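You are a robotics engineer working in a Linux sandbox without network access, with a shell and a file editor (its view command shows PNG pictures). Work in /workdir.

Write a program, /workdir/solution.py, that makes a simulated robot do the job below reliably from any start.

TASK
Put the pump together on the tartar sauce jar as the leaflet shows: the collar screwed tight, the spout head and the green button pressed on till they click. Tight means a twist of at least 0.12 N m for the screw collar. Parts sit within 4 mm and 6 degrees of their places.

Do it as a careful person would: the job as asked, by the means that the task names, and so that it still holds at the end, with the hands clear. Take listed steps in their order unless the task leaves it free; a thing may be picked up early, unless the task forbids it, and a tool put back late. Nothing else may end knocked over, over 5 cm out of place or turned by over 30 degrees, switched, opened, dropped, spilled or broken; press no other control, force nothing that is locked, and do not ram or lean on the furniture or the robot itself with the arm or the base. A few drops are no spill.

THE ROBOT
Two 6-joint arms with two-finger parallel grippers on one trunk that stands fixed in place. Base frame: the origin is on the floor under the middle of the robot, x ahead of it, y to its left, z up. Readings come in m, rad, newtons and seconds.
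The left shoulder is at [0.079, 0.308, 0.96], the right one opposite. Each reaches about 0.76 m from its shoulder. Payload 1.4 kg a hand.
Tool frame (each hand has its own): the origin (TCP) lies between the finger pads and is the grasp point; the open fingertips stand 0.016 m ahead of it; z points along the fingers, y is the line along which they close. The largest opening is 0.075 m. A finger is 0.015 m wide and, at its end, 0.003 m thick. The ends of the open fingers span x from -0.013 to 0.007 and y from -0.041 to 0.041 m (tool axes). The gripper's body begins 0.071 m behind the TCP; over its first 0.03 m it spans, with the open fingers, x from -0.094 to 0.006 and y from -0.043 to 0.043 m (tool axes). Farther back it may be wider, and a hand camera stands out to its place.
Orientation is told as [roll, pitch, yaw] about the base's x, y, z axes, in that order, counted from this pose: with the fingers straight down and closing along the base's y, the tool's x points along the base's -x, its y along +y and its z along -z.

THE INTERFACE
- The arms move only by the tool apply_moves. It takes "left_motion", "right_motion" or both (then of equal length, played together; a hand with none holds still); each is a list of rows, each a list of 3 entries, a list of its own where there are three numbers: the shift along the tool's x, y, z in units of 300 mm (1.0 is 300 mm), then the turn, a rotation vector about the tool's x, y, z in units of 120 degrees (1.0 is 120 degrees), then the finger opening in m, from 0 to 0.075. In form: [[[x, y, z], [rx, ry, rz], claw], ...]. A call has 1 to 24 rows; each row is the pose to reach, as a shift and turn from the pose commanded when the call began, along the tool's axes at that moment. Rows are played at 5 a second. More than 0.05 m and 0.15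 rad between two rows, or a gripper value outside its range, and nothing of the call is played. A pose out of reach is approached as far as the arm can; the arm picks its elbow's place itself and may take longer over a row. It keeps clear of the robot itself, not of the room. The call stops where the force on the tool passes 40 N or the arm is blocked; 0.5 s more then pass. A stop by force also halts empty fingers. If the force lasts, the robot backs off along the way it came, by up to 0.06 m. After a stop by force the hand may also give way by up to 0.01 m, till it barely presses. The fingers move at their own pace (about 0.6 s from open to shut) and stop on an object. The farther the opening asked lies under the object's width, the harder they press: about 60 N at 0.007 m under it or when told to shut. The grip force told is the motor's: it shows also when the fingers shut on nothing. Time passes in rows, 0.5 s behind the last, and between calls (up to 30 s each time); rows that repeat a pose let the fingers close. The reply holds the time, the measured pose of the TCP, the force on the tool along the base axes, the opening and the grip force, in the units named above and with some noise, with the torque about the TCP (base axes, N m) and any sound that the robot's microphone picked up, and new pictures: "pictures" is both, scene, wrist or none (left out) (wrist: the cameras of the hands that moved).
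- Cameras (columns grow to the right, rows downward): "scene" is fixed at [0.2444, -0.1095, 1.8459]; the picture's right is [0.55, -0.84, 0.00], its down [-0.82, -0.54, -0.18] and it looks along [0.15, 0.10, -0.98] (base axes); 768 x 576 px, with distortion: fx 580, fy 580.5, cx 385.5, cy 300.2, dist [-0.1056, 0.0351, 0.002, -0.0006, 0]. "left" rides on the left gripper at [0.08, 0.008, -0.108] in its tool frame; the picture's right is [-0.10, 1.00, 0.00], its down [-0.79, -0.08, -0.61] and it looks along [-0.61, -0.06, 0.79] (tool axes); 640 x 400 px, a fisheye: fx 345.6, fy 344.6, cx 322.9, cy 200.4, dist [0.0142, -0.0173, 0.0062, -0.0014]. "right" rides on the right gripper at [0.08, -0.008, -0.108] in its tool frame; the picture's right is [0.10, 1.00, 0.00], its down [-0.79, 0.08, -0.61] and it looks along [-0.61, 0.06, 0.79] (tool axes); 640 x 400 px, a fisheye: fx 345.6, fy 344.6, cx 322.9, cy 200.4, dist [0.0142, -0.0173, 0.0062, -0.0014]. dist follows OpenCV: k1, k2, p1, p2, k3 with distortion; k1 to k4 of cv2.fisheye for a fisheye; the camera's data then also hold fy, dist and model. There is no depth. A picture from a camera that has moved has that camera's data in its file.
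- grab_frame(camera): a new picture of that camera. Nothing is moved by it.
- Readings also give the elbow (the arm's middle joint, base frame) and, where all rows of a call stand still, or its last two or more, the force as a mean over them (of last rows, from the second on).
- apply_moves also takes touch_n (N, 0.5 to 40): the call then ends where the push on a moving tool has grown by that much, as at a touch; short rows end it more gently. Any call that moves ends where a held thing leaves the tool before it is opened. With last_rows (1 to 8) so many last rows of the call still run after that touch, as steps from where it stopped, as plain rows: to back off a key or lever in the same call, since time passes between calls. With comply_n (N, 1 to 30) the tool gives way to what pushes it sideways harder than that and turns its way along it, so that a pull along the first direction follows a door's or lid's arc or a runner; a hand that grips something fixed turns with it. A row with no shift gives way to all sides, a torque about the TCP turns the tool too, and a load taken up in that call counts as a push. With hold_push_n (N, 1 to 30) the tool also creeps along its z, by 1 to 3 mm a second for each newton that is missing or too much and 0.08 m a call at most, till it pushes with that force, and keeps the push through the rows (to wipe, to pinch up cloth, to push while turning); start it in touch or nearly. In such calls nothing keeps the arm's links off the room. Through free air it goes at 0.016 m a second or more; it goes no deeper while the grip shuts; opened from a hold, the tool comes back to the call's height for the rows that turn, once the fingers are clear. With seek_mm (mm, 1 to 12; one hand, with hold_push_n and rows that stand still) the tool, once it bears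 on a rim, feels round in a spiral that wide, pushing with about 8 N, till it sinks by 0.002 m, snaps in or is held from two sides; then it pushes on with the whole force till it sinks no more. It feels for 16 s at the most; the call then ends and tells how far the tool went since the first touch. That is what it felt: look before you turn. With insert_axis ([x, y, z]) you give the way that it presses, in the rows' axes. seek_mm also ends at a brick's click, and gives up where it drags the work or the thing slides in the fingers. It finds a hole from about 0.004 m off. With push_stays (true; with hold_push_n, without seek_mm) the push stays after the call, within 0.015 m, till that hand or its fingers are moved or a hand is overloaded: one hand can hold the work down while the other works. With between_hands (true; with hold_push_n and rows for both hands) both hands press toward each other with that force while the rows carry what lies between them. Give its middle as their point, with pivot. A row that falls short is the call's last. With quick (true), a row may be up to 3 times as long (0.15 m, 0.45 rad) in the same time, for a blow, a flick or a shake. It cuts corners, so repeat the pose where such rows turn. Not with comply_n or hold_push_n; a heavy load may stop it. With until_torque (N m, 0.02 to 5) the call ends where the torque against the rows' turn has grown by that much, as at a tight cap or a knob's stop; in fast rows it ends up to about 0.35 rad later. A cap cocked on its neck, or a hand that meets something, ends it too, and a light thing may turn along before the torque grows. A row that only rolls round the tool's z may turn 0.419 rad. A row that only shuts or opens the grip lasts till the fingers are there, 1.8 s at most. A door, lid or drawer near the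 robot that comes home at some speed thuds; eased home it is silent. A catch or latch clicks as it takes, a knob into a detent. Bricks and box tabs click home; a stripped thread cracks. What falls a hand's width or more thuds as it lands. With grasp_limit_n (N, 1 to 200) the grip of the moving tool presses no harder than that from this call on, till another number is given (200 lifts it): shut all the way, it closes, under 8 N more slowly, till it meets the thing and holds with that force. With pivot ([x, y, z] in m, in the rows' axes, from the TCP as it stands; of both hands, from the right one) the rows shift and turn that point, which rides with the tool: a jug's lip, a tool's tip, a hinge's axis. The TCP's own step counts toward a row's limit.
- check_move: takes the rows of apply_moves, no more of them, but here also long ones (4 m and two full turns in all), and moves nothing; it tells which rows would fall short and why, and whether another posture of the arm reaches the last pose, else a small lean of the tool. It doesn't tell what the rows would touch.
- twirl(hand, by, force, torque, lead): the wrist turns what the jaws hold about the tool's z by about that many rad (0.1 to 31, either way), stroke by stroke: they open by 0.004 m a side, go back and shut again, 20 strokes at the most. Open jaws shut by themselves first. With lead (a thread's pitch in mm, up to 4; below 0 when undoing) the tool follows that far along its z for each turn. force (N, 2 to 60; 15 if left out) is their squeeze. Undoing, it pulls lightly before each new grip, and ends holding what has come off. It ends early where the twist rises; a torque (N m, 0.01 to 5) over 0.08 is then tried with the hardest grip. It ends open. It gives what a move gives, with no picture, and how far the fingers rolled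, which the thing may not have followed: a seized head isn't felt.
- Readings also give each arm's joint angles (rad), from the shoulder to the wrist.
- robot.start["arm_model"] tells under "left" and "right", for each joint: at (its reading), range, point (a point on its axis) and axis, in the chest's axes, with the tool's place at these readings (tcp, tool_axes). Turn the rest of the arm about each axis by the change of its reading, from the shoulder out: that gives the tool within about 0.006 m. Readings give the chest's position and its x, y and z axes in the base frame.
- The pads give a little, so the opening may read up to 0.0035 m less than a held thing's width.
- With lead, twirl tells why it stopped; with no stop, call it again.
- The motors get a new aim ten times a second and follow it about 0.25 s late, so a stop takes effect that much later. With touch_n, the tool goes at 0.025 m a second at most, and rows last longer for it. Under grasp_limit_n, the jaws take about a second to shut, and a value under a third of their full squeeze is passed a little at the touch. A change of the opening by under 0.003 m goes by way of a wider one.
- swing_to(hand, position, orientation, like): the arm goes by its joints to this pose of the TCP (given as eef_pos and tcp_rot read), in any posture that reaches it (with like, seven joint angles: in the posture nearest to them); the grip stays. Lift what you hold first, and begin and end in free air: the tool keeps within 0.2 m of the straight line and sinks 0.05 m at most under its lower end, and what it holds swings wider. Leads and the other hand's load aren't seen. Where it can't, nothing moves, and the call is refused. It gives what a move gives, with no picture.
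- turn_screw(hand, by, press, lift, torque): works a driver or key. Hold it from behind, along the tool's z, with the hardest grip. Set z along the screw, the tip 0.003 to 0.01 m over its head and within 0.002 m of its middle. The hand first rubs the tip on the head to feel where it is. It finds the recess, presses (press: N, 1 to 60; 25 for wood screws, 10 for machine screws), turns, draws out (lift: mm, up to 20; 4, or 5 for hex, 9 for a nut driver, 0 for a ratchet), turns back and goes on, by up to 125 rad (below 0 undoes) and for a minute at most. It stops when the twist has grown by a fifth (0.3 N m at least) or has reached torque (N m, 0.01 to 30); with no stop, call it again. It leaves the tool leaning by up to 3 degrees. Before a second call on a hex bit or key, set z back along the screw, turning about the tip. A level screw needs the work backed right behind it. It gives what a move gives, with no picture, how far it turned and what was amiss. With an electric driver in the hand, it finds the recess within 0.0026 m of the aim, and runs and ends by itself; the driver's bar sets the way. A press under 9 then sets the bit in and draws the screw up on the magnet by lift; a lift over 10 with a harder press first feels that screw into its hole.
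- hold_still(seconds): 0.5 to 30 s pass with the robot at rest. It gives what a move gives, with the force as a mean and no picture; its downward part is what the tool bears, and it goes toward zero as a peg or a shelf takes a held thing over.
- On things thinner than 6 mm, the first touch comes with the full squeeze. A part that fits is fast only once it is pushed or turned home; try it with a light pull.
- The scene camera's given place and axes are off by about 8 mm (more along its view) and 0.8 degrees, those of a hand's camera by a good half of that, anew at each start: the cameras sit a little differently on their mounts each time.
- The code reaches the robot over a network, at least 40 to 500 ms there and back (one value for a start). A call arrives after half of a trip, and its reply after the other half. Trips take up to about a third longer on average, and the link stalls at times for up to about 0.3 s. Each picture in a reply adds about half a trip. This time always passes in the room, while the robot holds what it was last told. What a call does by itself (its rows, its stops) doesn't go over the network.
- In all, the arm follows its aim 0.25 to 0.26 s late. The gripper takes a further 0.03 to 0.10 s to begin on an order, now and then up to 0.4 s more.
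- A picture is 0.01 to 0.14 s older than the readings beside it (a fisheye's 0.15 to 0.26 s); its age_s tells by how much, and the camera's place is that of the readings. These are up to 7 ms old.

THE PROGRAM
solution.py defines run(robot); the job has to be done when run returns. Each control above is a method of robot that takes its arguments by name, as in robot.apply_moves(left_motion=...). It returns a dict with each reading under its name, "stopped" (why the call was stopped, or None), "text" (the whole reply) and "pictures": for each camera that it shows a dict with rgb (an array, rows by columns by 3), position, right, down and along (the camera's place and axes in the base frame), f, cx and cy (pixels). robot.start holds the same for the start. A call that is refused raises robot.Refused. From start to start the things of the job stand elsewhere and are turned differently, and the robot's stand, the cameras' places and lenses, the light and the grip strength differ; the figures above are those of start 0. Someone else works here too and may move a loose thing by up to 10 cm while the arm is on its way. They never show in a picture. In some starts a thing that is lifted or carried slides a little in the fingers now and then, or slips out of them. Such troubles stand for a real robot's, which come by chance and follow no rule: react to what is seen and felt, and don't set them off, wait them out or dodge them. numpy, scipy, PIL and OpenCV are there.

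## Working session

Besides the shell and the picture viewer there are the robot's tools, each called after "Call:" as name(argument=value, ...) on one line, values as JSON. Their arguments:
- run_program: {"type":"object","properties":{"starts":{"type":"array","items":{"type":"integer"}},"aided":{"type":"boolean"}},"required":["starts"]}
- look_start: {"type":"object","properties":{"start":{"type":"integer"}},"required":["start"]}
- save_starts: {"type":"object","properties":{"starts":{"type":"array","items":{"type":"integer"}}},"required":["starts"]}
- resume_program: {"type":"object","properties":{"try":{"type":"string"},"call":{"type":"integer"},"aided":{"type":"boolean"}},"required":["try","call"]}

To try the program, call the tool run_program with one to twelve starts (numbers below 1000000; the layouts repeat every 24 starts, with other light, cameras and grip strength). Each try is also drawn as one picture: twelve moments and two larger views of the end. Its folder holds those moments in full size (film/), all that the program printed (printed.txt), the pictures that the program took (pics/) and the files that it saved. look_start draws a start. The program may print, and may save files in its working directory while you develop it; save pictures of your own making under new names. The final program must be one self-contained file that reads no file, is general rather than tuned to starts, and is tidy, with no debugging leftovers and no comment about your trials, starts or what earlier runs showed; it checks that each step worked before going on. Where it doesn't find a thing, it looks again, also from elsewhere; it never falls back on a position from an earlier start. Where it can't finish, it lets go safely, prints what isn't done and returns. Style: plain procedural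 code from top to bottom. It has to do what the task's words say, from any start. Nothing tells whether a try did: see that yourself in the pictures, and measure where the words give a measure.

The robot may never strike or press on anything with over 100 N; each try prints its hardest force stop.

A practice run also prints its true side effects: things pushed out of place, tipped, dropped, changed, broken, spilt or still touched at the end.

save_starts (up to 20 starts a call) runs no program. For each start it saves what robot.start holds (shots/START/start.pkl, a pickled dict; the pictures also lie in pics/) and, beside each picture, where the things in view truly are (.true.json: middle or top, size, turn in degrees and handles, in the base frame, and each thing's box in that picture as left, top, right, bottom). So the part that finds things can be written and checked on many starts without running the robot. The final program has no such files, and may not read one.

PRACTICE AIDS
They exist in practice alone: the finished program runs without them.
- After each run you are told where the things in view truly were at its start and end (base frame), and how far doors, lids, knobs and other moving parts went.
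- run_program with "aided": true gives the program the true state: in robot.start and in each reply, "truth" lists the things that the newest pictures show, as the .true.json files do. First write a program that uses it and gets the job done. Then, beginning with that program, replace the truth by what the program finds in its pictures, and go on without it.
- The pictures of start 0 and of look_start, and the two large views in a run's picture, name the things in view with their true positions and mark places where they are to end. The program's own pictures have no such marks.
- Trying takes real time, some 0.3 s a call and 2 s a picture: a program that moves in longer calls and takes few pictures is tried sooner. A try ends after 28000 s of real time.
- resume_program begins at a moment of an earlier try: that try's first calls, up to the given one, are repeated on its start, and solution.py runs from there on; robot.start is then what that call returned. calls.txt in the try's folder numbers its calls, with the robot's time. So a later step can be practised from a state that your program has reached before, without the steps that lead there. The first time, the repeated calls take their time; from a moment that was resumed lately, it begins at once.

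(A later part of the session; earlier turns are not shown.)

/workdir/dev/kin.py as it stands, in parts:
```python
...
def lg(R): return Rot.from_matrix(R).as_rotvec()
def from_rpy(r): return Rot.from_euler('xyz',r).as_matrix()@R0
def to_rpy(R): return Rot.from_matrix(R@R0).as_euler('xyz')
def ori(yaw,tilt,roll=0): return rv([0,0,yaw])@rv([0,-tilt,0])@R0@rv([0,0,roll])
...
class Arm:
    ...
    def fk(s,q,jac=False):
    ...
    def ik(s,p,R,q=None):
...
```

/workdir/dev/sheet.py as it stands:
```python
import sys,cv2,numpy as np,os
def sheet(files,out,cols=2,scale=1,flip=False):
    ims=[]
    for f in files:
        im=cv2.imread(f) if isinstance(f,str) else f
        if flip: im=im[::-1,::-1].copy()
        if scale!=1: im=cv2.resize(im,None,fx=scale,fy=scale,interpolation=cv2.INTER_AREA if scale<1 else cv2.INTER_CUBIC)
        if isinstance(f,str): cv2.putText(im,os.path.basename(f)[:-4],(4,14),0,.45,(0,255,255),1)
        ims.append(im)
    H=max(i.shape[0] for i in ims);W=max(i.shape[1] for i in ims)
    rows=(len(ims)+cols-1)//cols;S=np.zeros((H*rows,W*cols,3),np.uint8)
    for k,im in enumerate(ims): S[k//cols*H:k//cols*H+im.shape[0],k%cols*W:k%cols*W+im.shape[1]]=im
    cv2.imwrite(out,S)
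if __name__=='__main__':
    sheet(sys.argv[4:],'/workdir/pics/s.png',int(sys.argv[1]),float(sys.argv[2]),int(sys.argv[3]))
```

View /workdir/pics/s.png

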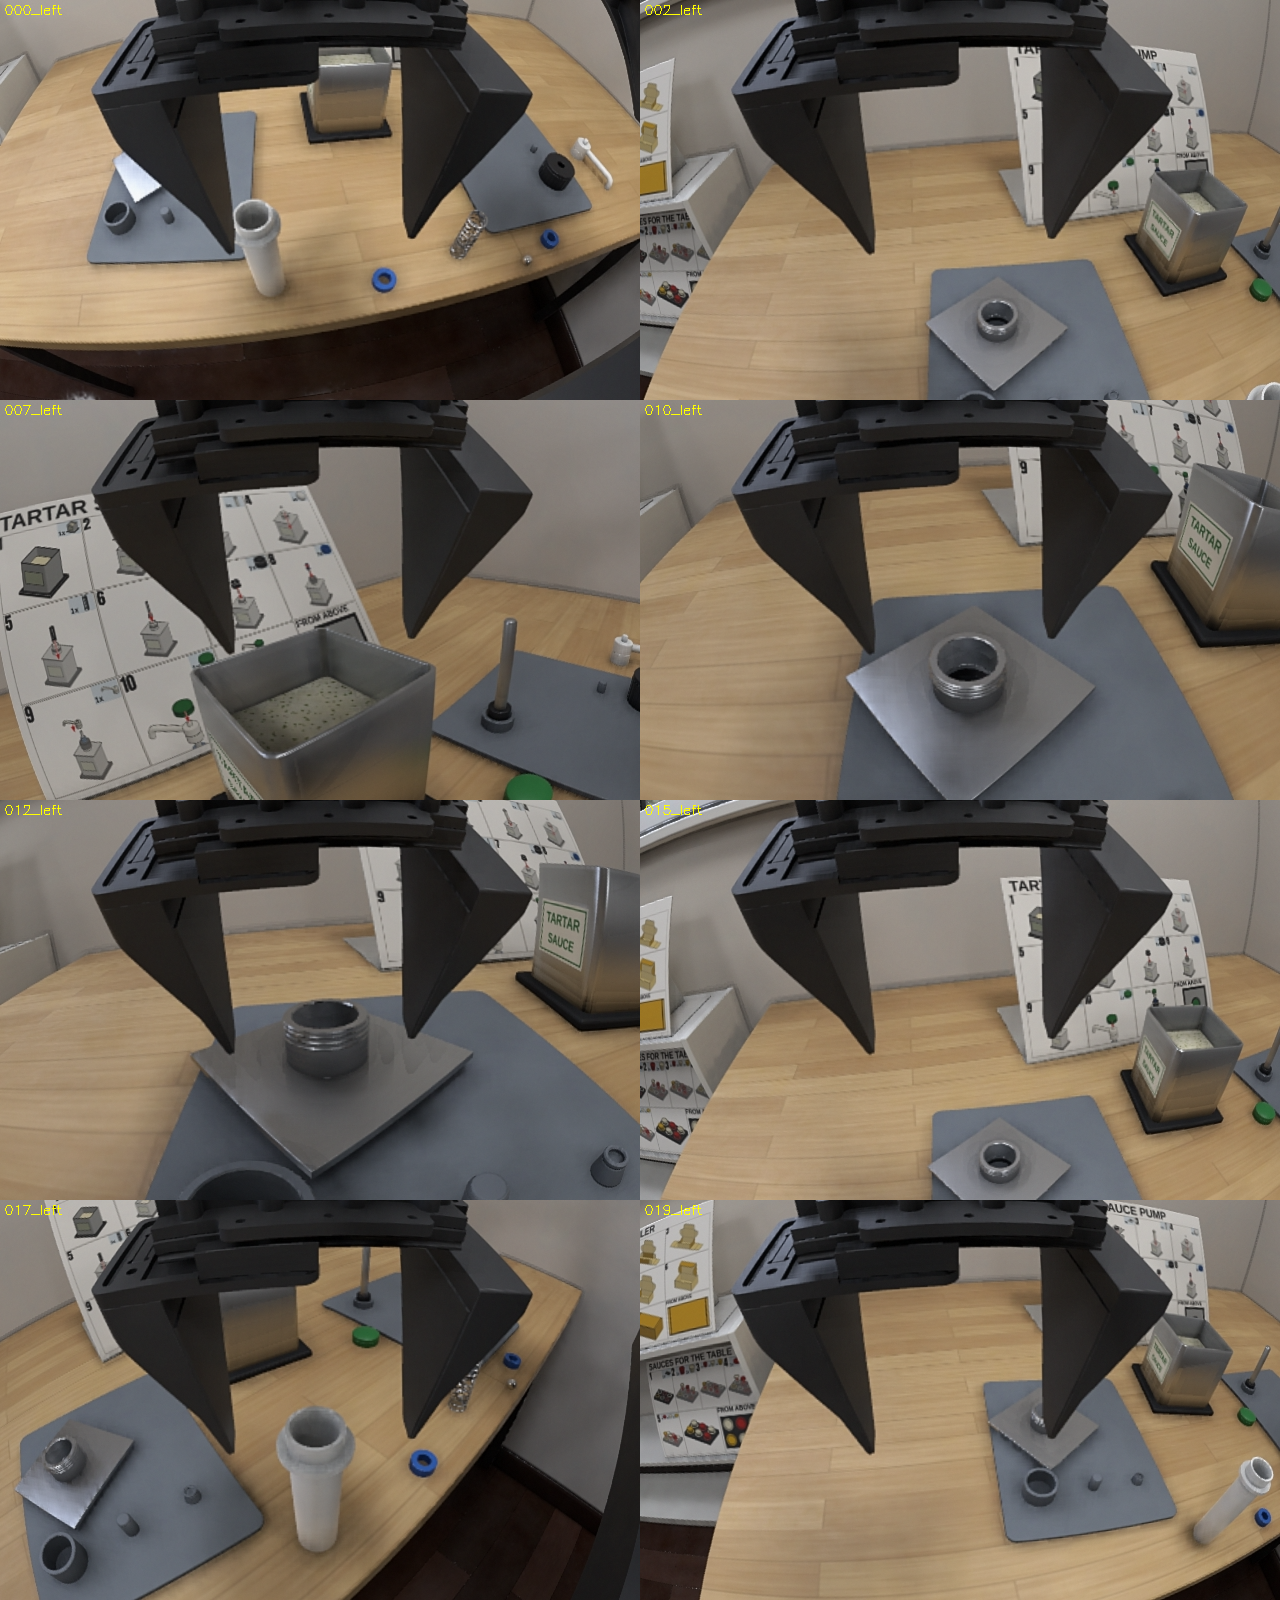

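```bash
cd /workdir; python3 dev/sheet.py 2 1 1 $(ls runs/003_start1/pics/*right.png | tail -7) runs/003_start1/pics/000_right.png
```

```text
(no output)
```

View /workdir/pics/s.png

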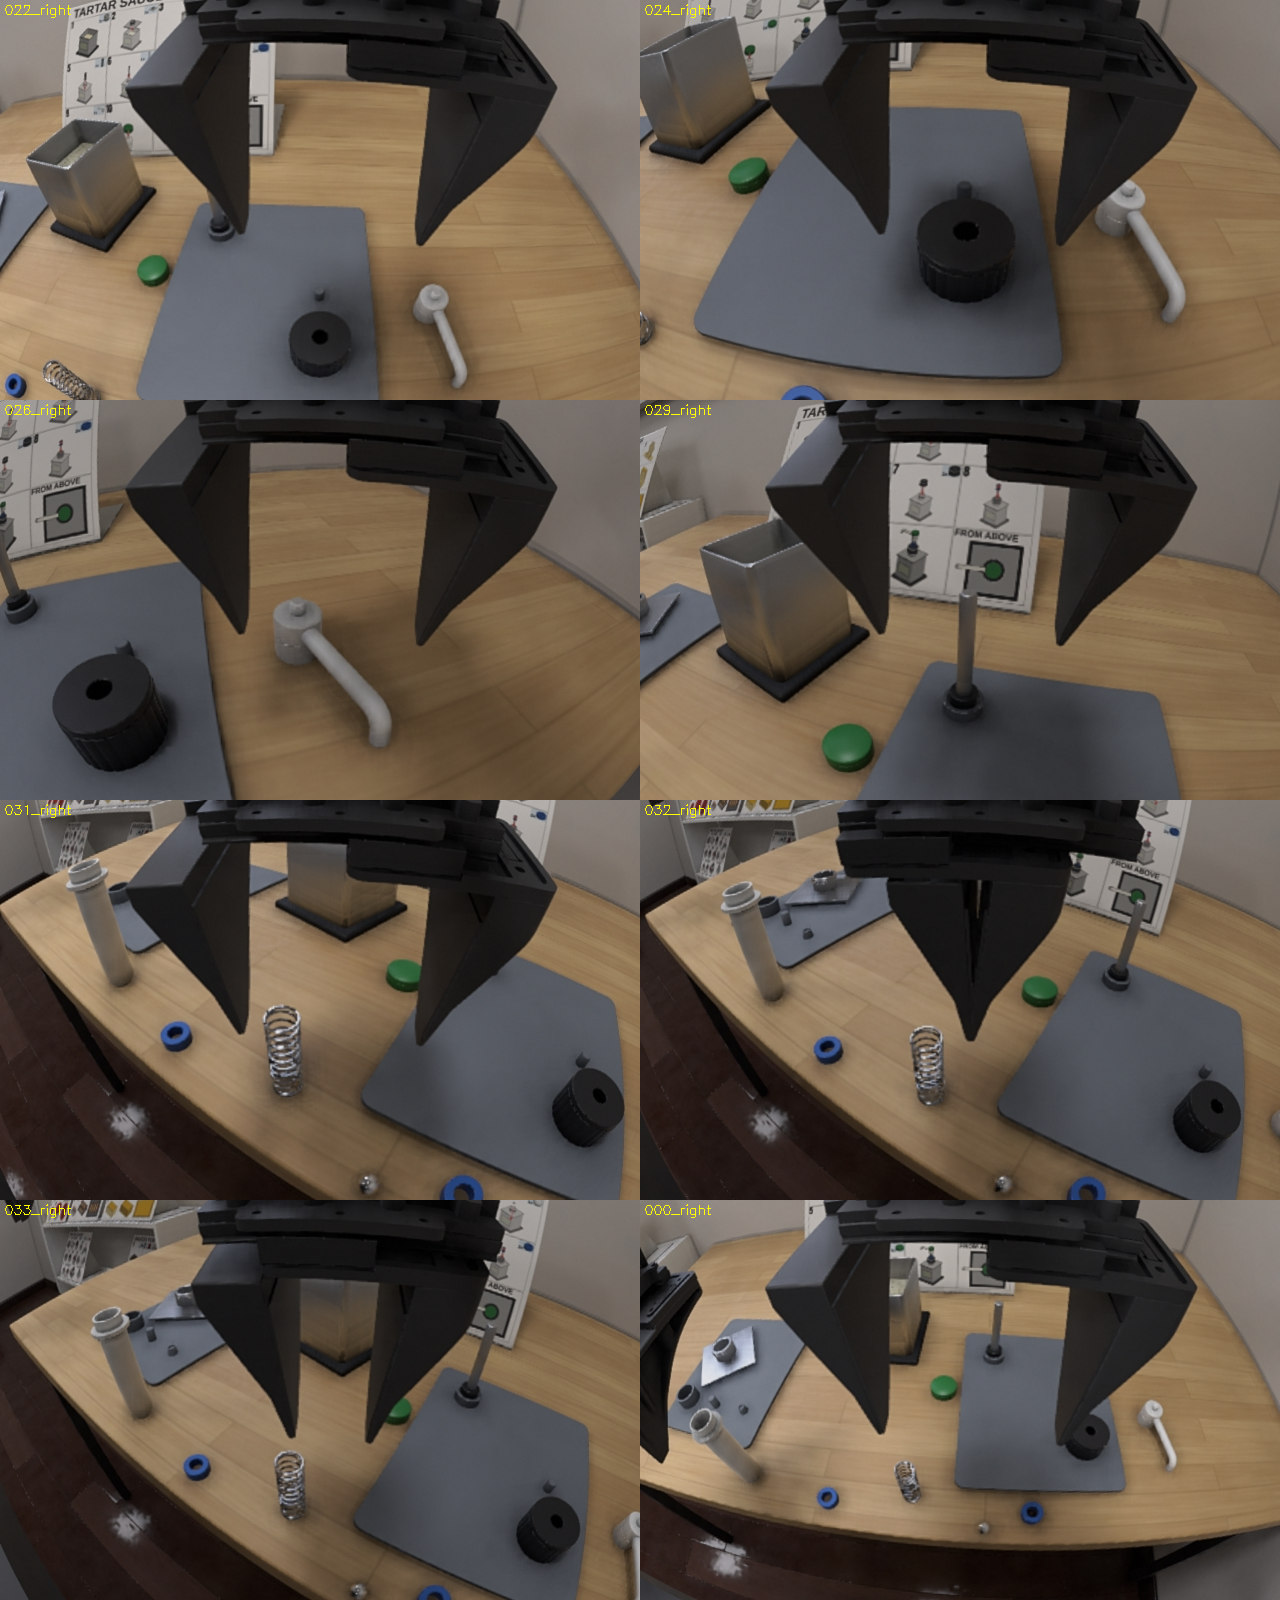

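```bash
cd /workdir && cat > dev/explore2.py <<'EOF'
import time,pickle,os
def run(robot):
    st=robot.start; log=[]
    h='left'; A=Arm(st,h)
    p=np.array([0.40,0.33,0.97]);R=ori(0.1,0.4)
    r=robot.swing_to(hand=h,position=list(map(float,p)),orientation=list(map(float,to_rpy(R))))
    q0,e=A.ik(p,R); print(q0,e)
    cmd=[p,R]
    def go(qs,tag=''):
        rows=[]
        for q in qs:
            a,b=A.fk(q); rows.append([list(map(float,cmd[1].T@(a-cmd[0])/.3)),list(map(float,lg(cmd[1].T@b)/np.radians(120))),0.075])
        r=robot.apply_moves(**{h+'_motion':rows}); cmd[:]=[a,b]
        qm=np.array(r[h+'_joint angles'])[J]
        pm=np.array(r[h+'_eef_pos']);Rm=from_rpy(r[h+'_tcp_rot'])
        print(tag,r['t'],'cmd',np.round((q-q0)*1e3).astype(int),'got',np.round((qm-q0)*1e3).astype(int),'fk-read mm',np.round((A.fk(qm)[0]-pm)*1e3,1),r[h+'_force'],r['stopped'] or '')
    go([q0]); go([q0]); go([q0]*10); go([q0]*24); go([q0]*24); go([q0])
    for j in range(6):
        print('joint',j)
        s=[0.4,0.4,0.4,1,1,1][j]
        for d in [0.01,0.02,0.04,0.06,0.1,0.1,0.08,0.06,0.04,0.02,0,-0.02,0]:
            q=q0.copy();q[j]+=d*s
            go([q]*2)
EOF
cat dev/kin.py dev/explore2.py > solution.py
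```

```text
(no output)
```

Call:
run_program(starts=[1,3,8])

```text
start 1: the program ran to its end; ended at 121 s after 85 calls; force stops 0; side effects: none; picture: runs/004_start1/film.png
truly, at the start (base frame, m): steel sauce jar middle [0.619, -0.034, 0.802], turned 178.0 degrees; square jar lid middle [0.554, 0.259, 0.765], turned 32.0 degrees; pump barrel middle [0.346, 0.106, 0.807], turned 129.0 degrees; valve ball middle [0.311, -0.202, 0.747], turned -91.0 degrees; pump spring middle [0.348, -0.116, 0.775], turned 145.0 degrees; pump plunger middle [0.575, -0.21, 0.8], turned -90.0 degrees; portion ring middle [0.329, -0.015, 0.745], turned 140.0 degrees; portion ring middle [0.332, -0.258, 0.745], turned -150.0 degrees; screw collar middle [0.429, -0.332, 0.763], turned 10.0 degrees; spout head middle [0.439, -0.451, 0.758], turned 13.0 degrees; push button middle [0.51, -0.14, 0.748], turned 172.0 degrees; grey spout board middle [0.495, -0.275, 0.75], turned -90.0 degrees; grey pump board middle [0.525, 0.225, 0.755], turned -95.0 degrees
truly, at the end (base frame, m): steel sauce jar middle [0.619, -0.034, 0.802], turned 178.0 degrees; square jar lid middle [0.554, 0.259, 0.765], turned 32.0 degrees; pump barrel middle [0.346, 0.106, 0.807], turned 129.0 degrees; valve ball middle [0.311, -0.202, 0.747], turned -91.0 degrees; pump spring middle [0.348, -0.116, 0.775], turned 145.0 degrees; pump plunger middle [0.575, -0.21, 0.8], turned -90.0 degrees; portion ring middle [0.329, -0.015, 0.745], turned 140.0 degrees; portion ring middle [0.332, -0.258, 0.745], turned -150.0 degrees; screw collar middle [0.429, -0.332, 0.763], turned 10.0 degrees; spout head middle [0.439, -0.451, 0.758], turned 13.0 degrees; push button middle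 [0.51, -0.14, 0.748], turned 172.0 degrees; grey pump board middle [0.525, 0.225, 0.755], turned -95.0 degrees; grey spout board middle [0.495, -0.275, 0.75], turned -90.0 degrees
 10 -5  7  4] fk-read mm [-0.3 -0.1 -0.2] [1.4, 0.0, -1.3] 
 90.4 cmd [ 0  0  0  0 40  0] got [ 1  9 10 -7 26  5] fk-read mm [ 0.1 -0.1 -0.2] [1.1, 0.2, -1.4] 
 91.7 cmd [ 0  0  0  0 60  0] got [ 1  9 10 -7 49  4] fk-read mm [-0.1 -0.  -0.1] [1.7, 0.1, -1.2] 
 93.1 cmd [  0   0   0   0 100   0] got [ 0  9 10 -7 86  4] fk-read mm [-0.1  0.2 -0.2] [-0.5, -0.7, 0.0] 
 94.5 cmd [  0   0   0   0 100   0] got [ 1  9 10 -7 89  4] fk-read mm [-0.1  0.3 -0.4] [1.3, 0.9, -0.5] 
 95.7 cmd [ 0  0  0  0 80  0] got [ 3  9 10 -7 87  4] fk-read mm [-0.1 -0.1 -0.4] [0.9, 0.4, -0.7] 
 97.1 cmd [ 0  0  0  0 60  0] got [ 1  9 10 -7 70  5] fk-read mm [-0.2  0.2 -0.6] [0.4, 0.2, -0.4] 
 98.4 cmd [ 0  0  0  0 40  0] got [ 1  9  8 -5 52  5] fk-read mm [-0.   0.3  0. ] [0.2, 0.2, 0.5] 
 99.7 cmd [ 0  0  0  0 20  0] got [ 3  9  8 -5 31  4] fk-read mm [-0.1 -0.4 -0.2] [-0.4, 0.3, -0.4] 
 100.9 cmd [0 0 0 0 0 0] got [ 1  9  8 -5 11  5] fk-read mm [-0.1  0.2 -0.3] [0.9, 0.3, -0.8] 
 102.2 cmd [  0   0   0   0 -20   0] got [ 1  9  8 -5 -7  5] fk-read mm [ 0.1  0.2 -0.5] [0.7, 0.3, 0.4] 
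 103.5 cmd [0 0 0 0 0 0] got [ 0  9  8 -5 -7  4] fk-read mm [-0.1 -0.1 -0.2] [-0.6, -0.1, -0.2] 
joint 5
 104.8 cmd [ 0  0  0  0  0 10] got [ 1  9  8 -5 -5  5] fk-read mm [-0.1  0.1 -0.3] [1.3, -0.1, -1.2] 
 106.1 cmd [ 0  0  0  0  0 20] got [ 0  9  8 -5 -5  7] fk-read mm [-0.3 -0.2 -0.4] [1.2, -0.2, -0.4] 
 107.4 cmd [ 0  0  0  0  0 40] got [ 0  7  8 -5 -5 26] fk-read mm [-0.2  0.   0.2] [0.7, 0.1, 0.4] 
 108.7 cmd [ 0  0  0  0  0 60] got [ 1  7  8 -5 -5 47] fk-read mm [-0.3 -0.2  0.2] [0.7, 0.1, 0.0] 
 110.0 cmd [  0   0   0   0   0 100] got [ 0  7  8 -5 -5 89] fk-read mm [-0.3  0.1 -0.1] [-0.1, -0.8, -0.4] 
 111.2 cmd [  0   0   0   0   0 100] got [ 0  7  8 -5 -5 91] fk-read mm [-0.3 -0.  -0.2] [-0.1, -0.2, -0.5] 
 112.6 cmd [ 0  0  0  0  0 80] got [ 0  7  8 -5 -7 89] fk-read mm [-0.3 -0.4 -0.2] [0.2, -0.4, -0.9] 
 113.8 cmd [ 0  0  0  0  0 60] got [ 0  7  8 -5 -5 70] fk-read mm [-0.3  0.1 -0.4] [1.1, 0.5, -0.3] 
 115.1 cmd [ 0  0  0  0  0 40] got [ 0  7  8 -5 -5 49] fk-read mm [-0.2  0.  -0.5] [1.9, 0.1, -0.5] 
 116.4 cmd [ 0  0  0  0  0 20] got [ 0  7  8 -5 -5 28] fk-read mm [-0.3  0.  -0.3] [1.3, -0.3, 0.4] 
 117.7 cmd [0 0 0 0 0 0] got [ 0  7  6 -5 -5 12] fk-read mm [ 0.1 -0.   0.3] [1.2, 0.4, -0.7] 
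 119.0 cmd [  0   0   0   0   0 -20] got [ 0  7  6 -5 -5 -9] fk-read mm [0.1 0.1 0.3] [0.5, -0.1, -0.9] 
 120.3 cmd [0 0 0 0 0 0] got [ 0  7  6 -5 -5 -9] fk-read mm [0.1 0.1 0.2] [-0.1, -0.4, -0.8]

start 3: the program ran to its end; ended at 93 s after 85 calls; force stops 0; side effects: none; picture: runs/004_start3/film.png
truly, at the start (base frame, m): steel sauce jar middle [0.626, 0.049, 0.802], turned 85.0 degrees; square jar lid middle [0.643, 0.205, 0.765], turned 72.0 degrees; pump barrel middle [0.425, 0.385, 0.815], turned -13.0 degrees; valve ball middle [0.43, 0.244, 0.755], turned 95.0 degrees; pump spring middle [0.553, 0.332, 0.783], turned 176.0 degrees; pump plunger middle [0.625, -0.11, 0.801], turned -90.0 degrees; portion ring middle [0.412, 0.111, 0.745], turned -172.0 degrees; portion ring middle [0.707, -0.154, 0.745], turned -5.0 degrees; screw collar middle [0.584, -0.308, 0.76], turned -134.0 degrees; spout head middle [0.54, -0.191, 0.766], turned -90.0 degrees; push button middle [0.433, 0.029, 0.748], turned -136.0 degrees; grey spout board middle [0.545, -0.175, 0.75], turned -90.0 degrees; grey pump board middle [0.545, 0.285, 0.755], turned -90.0 degrees
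truly, at the end (base frame, m): steel sauce jar middle [0.626, 0.049, 0.802], turned 85.0 degrees; square jar lid middle [0.643, 0.205, 0.765], turned 72.0 degrees; pump barrel middle [0.425, 0.385, 0.815], turned -13.0 degrees; valve ball middle [0.43, 0.244, 0.755], turned 95.0 degrees; pump spring middle [0.553, 0.332, 0.783], turned 176.0 degrees; pump plunger middle [0.625, -0.11, 0.801], turned -90.0 degrees; portion ring middle [0.412, 0.111, 0.745], turned -172.0 degrees; portion ring middle [0.707, -0.154, 0.745], turned -5.0 degrees; screw collar middle [0.584, -0.308, 0.76], turned -134.0 degrees; spout head middle [0.54, -0.191, 0.766], turned -90.0 degrees; push button middle [0.433, 0.029, 0.748], turned -136.0 degrees; grey pump board middle [0.545, 0.285, 0.755], turned -90.0 degrees; grey spout board middle [0.545, -0.175, 0.75], turned -90.0 degrees
 [ 1  7  6 -2  5 -3] fk-read mm [ 0.  -0.3  0.4] [0.2, 0.6, -0.4] 
 70.6 cmd [ 0  0  0  0 40  0] got [ 0  7  6 -2 23 -3] fk-read mm [0.  0.  0.1] [1.9, 0.0, 0.0] 
 71.5 cmd [ 0  0  0  0 60  0] got [ 3  7  6 -2 51 -3] fk-read mm [-0.1  0.1  0.1] [0.0, 0.9, 0.5] 
 72.5 cmd [  0   0   0   0 100   0] got [ 1  7  6 -4 87 -3] fk-read mm [ 0.4  0.3 -0.1] [0.2, 0.1, -0.6] 
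 73.5 cmd [  0   0   0   0 100   0] got [ 1  7  6 -4 87 -3] fk-read mm [ 0.4  0.1 -0.1] [1.1, 0.8, -0.8] 
 74.5 cmd [ 0  0  0  0 80  0] got [ 0  7  6 -2 86 -3] fk-read mm [-0.   0.  -0.2] [0.1, 0.5, -1.3] 
 75.4 cmd [ 0  0  0  0 60  0] got [-2  7  6 -2 68 -3] fk-read mm [-0.2  0.1 -0. ] [0.1, -0.2, -0.4] 
 76.4 cmd [ 0  0  0  0 40  0] got [ 1  7  6 -2 51 -3] fk-read mm [-0.2 -0.2 -0.1] [-1.4, -0.4, -0.6] 
 77.4 cmd [ 0  0  0  0 20  0] got [ 1  7  5 -2 35 -3] fk-read mm [0.1 0.2 0. ] [-0.9, 0.3, -1.8] 
 78.4 cmd [0 0 0 0 0 0] got [ 1  7  5 -2 14 -3] fk-read mm [ 0.1 -0.2  0. ] [1.9, -0.2, 0.8] 
 79.3 cmd [  0   0   0   0 -20   0] got [ 0  7  5 -2 -7 -3] fk-read mm [ 0.1 -0.1  0. ] [1.4, -1.0, 0.8] 
 80.3 cmd [0 0 0 0 0 0] got [-2  7  5 -2 -5 -3] fk-read mm [ 0.   0.1 -0.1] [0.4, -0.2, -0.7] 
joint 5
 81.3 cmd [ 0  0  0  0  0 10] got [ 0  7  5 -2 -3 -2] fk-read mm [ 0.1 -0.3 -0.2] [-0.3, 0.9, -0.6] 
 82.2 cmd [ 0  0  0  0  0 20] got [ 0  7  5 -2 -3  9] fk-read mm [ 0.  -0.4 -0.2] [-0.4, 0.0, -0.8] 
 83.2 cmd [ 0  0  0  0  0 40] got [-2  7  5 -2 -3 26] fk-read mm [0.  0.1 0. ] [-0.5, -0.3, -0.4] 
 84.2 cmd [ 0  0  0  0  0 60] got [ 0  7  5 -2 -3 46] fk-read mm [ 0.1 -0.3 -0.2] [0.2, -1.1, -1.1] 
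 85.2 cmd [  0   0   0   0   0 100] got [ 0  7  5 -2 -3 89] fk-read mm [-0.1  0.1 -0.3] [0.4, 0.2, -0.8] 
 86.1 cmd [  0   0   0   0   0 100] got [ 0  7  5 -2 -3 91] fk-read mm [-0.1 -0.2 -0.3] [0.7, 0.1, -0.9] 
 87.1 cmd [ 0  0  0  0  0 80] got [ 1  7  5 -2 -3 89] fk-read mm [-0.1  0.2 -0.4] [0.2, 0.0, -0.4] 
 88.1 cmd [ 0  0  0  0  0 60] got [ 0  7  5 -2 -3 68] fk-read mm [-0.   0.2 -0.5] [0.3, 1.2, -1.6] 
 89.0 cmd [ 0  0  0  0  0 40] got [ 0  7  5 -2 -3 47] fk-read mm [ 0.  -0.  -0.7] [1.3, 0.9, 0.7] 
 90.0 cmd [ 0  0  0  0  0 20] got [ 0  7  5 -2 -3 28] fk-read mm [-0.3  0.  -0.5] [1.1, -0.5, 0.2] 
 91.0 cmd [0 0 0 0 0 0] got [ 0  7  5 -2 -3  7] fk-read mm [-0.3  0.2 -0.5] [-0.1, -0.1, -0.7] 
 92.0 cmd [  0   0   0   0   0 -20] got [  0   7   5  -2  -3 -12] fk-read mm [-0.2 -0.3 -0.7] [0.9, -0.6, 0.4] 
 93.0 cmd [0 0 0 0 0 0] got [  0   7   5  -2  -3 -12] fk-read mm [-0.2 -0.1 -0.6] [-0.1, 0.1, -0.3]

start 8: the program ran to its end; ended at 99 s after 85 calls; force stops 0; side effects: none; picture: runs/004_start8/film.png
truly, at the start (base frame, m): steel sauce jar middle [0.611, -0.034, 0.802], turned -138.0 degrees; square jar lid middle [0.389, 0.0, 0.757], turned 120.0 degrees; pump barrel middle [0.384, 0.3, 0.815], turned -146.0 degrees; valve ball middle [0.439, 0.174, 0.755], turned 45.0 degrees; pump spring middle [0.414, -0.123, 0.775], turned -65.0 degrees; pump plunger middle [0.575, -0.21, 0.801], turned -90.0 degrees; portion ring middle [0.461, -0.21, 0.753], turned 130.0 degrees; portion ring middle [0.647, -0.34, 0.745], turned 149.0 degrees; screw collar middle [0.646, -0.218, 0.76], turned -76.0 degrees; spout head middle [0.511, -0.465, 0.758], turned 65.0 degrees; push button middle [0.355, -0.378, 0.755], turned -172.0 degrees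; grey spout board middle [0.495, -0.275, 0.75], turned -90.0 degrees; grey pump board middle [0.48, 0.193, 0.755], turned -89.0 degrees
truly, at the end (base frame, m): steel sauce jar middle [0.611, -0.034, 0.802], turned -138.0 degrees; square jar lid middle [0.389, 0.0, 0.757], turned 120.0 degrees; pump barrel middle [0.384, 0.3, 0.815], turned -146.0 degrees; valve ball middle [0.439, 0.174, 0.755], turned 45.0 degrees; pump spring middle [0.414, -0.123, 0.775], turned -65.0 degrees; pump plunger middle [0.575, -0.21, 0.801], turned -90.0 degrees; portion ring middle [0.461, -0.21, 0.753], turned 130.0 degrees; portion ring middle [0.647, -0.34, 0.745], turned 149.0 degrees; screw collar middle [0.646, -0.218, 0.76], turned -76.0 degrees; spout head middle [0.511, -0.465, 0.758], turned 65.0 degrees; push button middle [0.355, -0.378, 0.755], turned -172.0 degrees; grey pump board middle [0.48, 0.193, 0.755], turned -89.0 degrees; grey spout board middle [0.495, -0.275, 0.75], turned -90.0 degrees
  0 20  0] got [ 1  8  4 -2  4 -5] fk-read mm [ 0.5 -0.5 -0. ] [0.0, 0.2, -0.4] 
 74.5 cmd [ 0  0  0  0 40  0] got [ 1  8  4  0 23 -5] fk-read mm [-0.2 -0.2 -0.2] [0.7, 0.6, -0.3] 
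 75.6 cmd [ 0  0  0  0 60  0] got [ 1  8  4  0 42 -5] fk-read mm [-0.1 -0.6 -0.2] [-0.2, 0.8, -0.1] 
 76.6 cmd [  0   0   0   0 100   0] got [ 2  8  4 -2 89 -3] fk-read mm [ 0.2 -0.2 -0.1] [0.7, 0.1, -0.7] 
 77.7 cmd [  0   0   0   0 100   0] got [ 2  8  4 -2 89 -3] fk-read mm [ 0.2 -0.3 -0.1] [0.9, -0.6, -1.2] 
 78.7 cmd [ 0  0  0  0 80  0] got [ 2  8  4 -2 87 -5] fk-read mm [ 0.2  0.  -0.2] [1.2, 0.8, 0.2] 
 79.7 cmd [ 0  0  0  0 60  0] got [ 4  8  4 -2 77 -3] fk-read mm [ 0.2 -0.1 -0.2] [0.1, 0.2, -1.2] 
 80.8 cmd [ 0  0  0  0 40  0] got [ 2  8  4 -2 52 -5] fk-read mm [ 0.2 -0.2 -0.4] [0.6, 1.1, -0.3] 
 81.8 cmd [ 0  0  0  0 20  0] got [ 1  8  4 -2 28 -5] fk-read mm [ 0.5 -0.5 -0.4] [1.0, 0.2, -0.2] 
 82.9 cmd [0 0 0 0 0 0] got [ 2  8  4 -2 14 -5] fk-read mm [ 0.4 -0.3 -0.2] [0.4, 0.1, -0.3] 
 83.9 cmd [  0   0   0   0 -20   0] got [ 2  8  4  0 -9 -3] fk-read mm [-0.2 -0.2 -0.6] [1.6, -0.1, 0.2] 
 84.9 cmd [0 0 0 0 0 0] got [ 1  8  4 -2 -7 -3] fk-read mm [ 0.  -0.1 -0.4] [0.0, 0.5, -0.8] 
joint 5
 86.0 cmd [ 0  0  0  0  0 10] got [ 2  8  4 -2 -5  2] fk-read mm [ 0.3  0.3 -0.3] [-0.6, 0.0, -1.4] 
 87.0 cmd [ 0  0  0  0  0 20] got [ 1  8  4  0 -7  7] fk-read mm [-0.2 -0.  -0.5] [0.2, 0.5, -1.2] 
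 88.1 cmd [ 0  0  0  0  0 40] got [ 2  8  4  0 -5 32] fk-read mm [-0.5  0.1 -0.6] [1.2, 0.3, 0.4] 
 89.1 cmd [ 0  0  0  0  0 60] got [ 1  8  4 -2 -5 44] fk-read mm [ 0.1  0.  -0.5] [1.2, -1.1, 0.0] 
 90.2 cmd [  0   0   0   0   0 100] got [ 1  8  4 -2 -5 87] fk-read mm [ 0.3  0.1 -0.5] [0.1, 0.1, -0.4] 
 91.2 cmd [  0   0   0   0   0 100] got [ 1  8  4 -2 -5 89] fk-read mm [ 0.3  0.1 -0.5] [-0.1, 0.4, -0.1] 
 92.2 cmd [ 0  0  0  0  0 80] got [ 1  8  4 -2 -7 87] fk-read mm [ 0.3 -0.4 -0.7] [0.7, 0.3, -0.4] 
 93.3 cmd [ 0  0  0  0  0 60] got [ 2  6  4  0 -5 74] fk-read mm [-0.3 -0.1 -0.3] [1.8, 0.4, -0.2] 
 94.3 cmd [ 0  0  0  0  0 40] got [ 1  6  4  0 -7 53] fk-read mm [-0.3 -0.2 -0.4] [2.9, -0.1, 0.2] 
 95.3 cmd [ 0  0  0  0  0 20] got [ 1  6  4  0 -7 32] fk-read mm [-0.6 -0.4 -0.5] [1.6, 0.5, 0.3] 
 96.4 cmd [0 0 0 0 0 0] got [ 1  6  4  0 -7 11] fk-read mm [-0.4 -0.2 -0.5] [2.6, -0.8, 0.0] 
 97.4 cmd [  0   0   0   0   0 -20] got [ 1  6  4  0 -7 -9] fk-read mm [-0.4 -0.5 -0.4] [1.4, 0.1, 0.3] 
 98.5 cmd [0 0 0 0 0 0] got [ 2  6  4 -2 -5 -9] fk-read mm [ 0.   0.  -0.1] [0.1, 0.5, 0.1]
```

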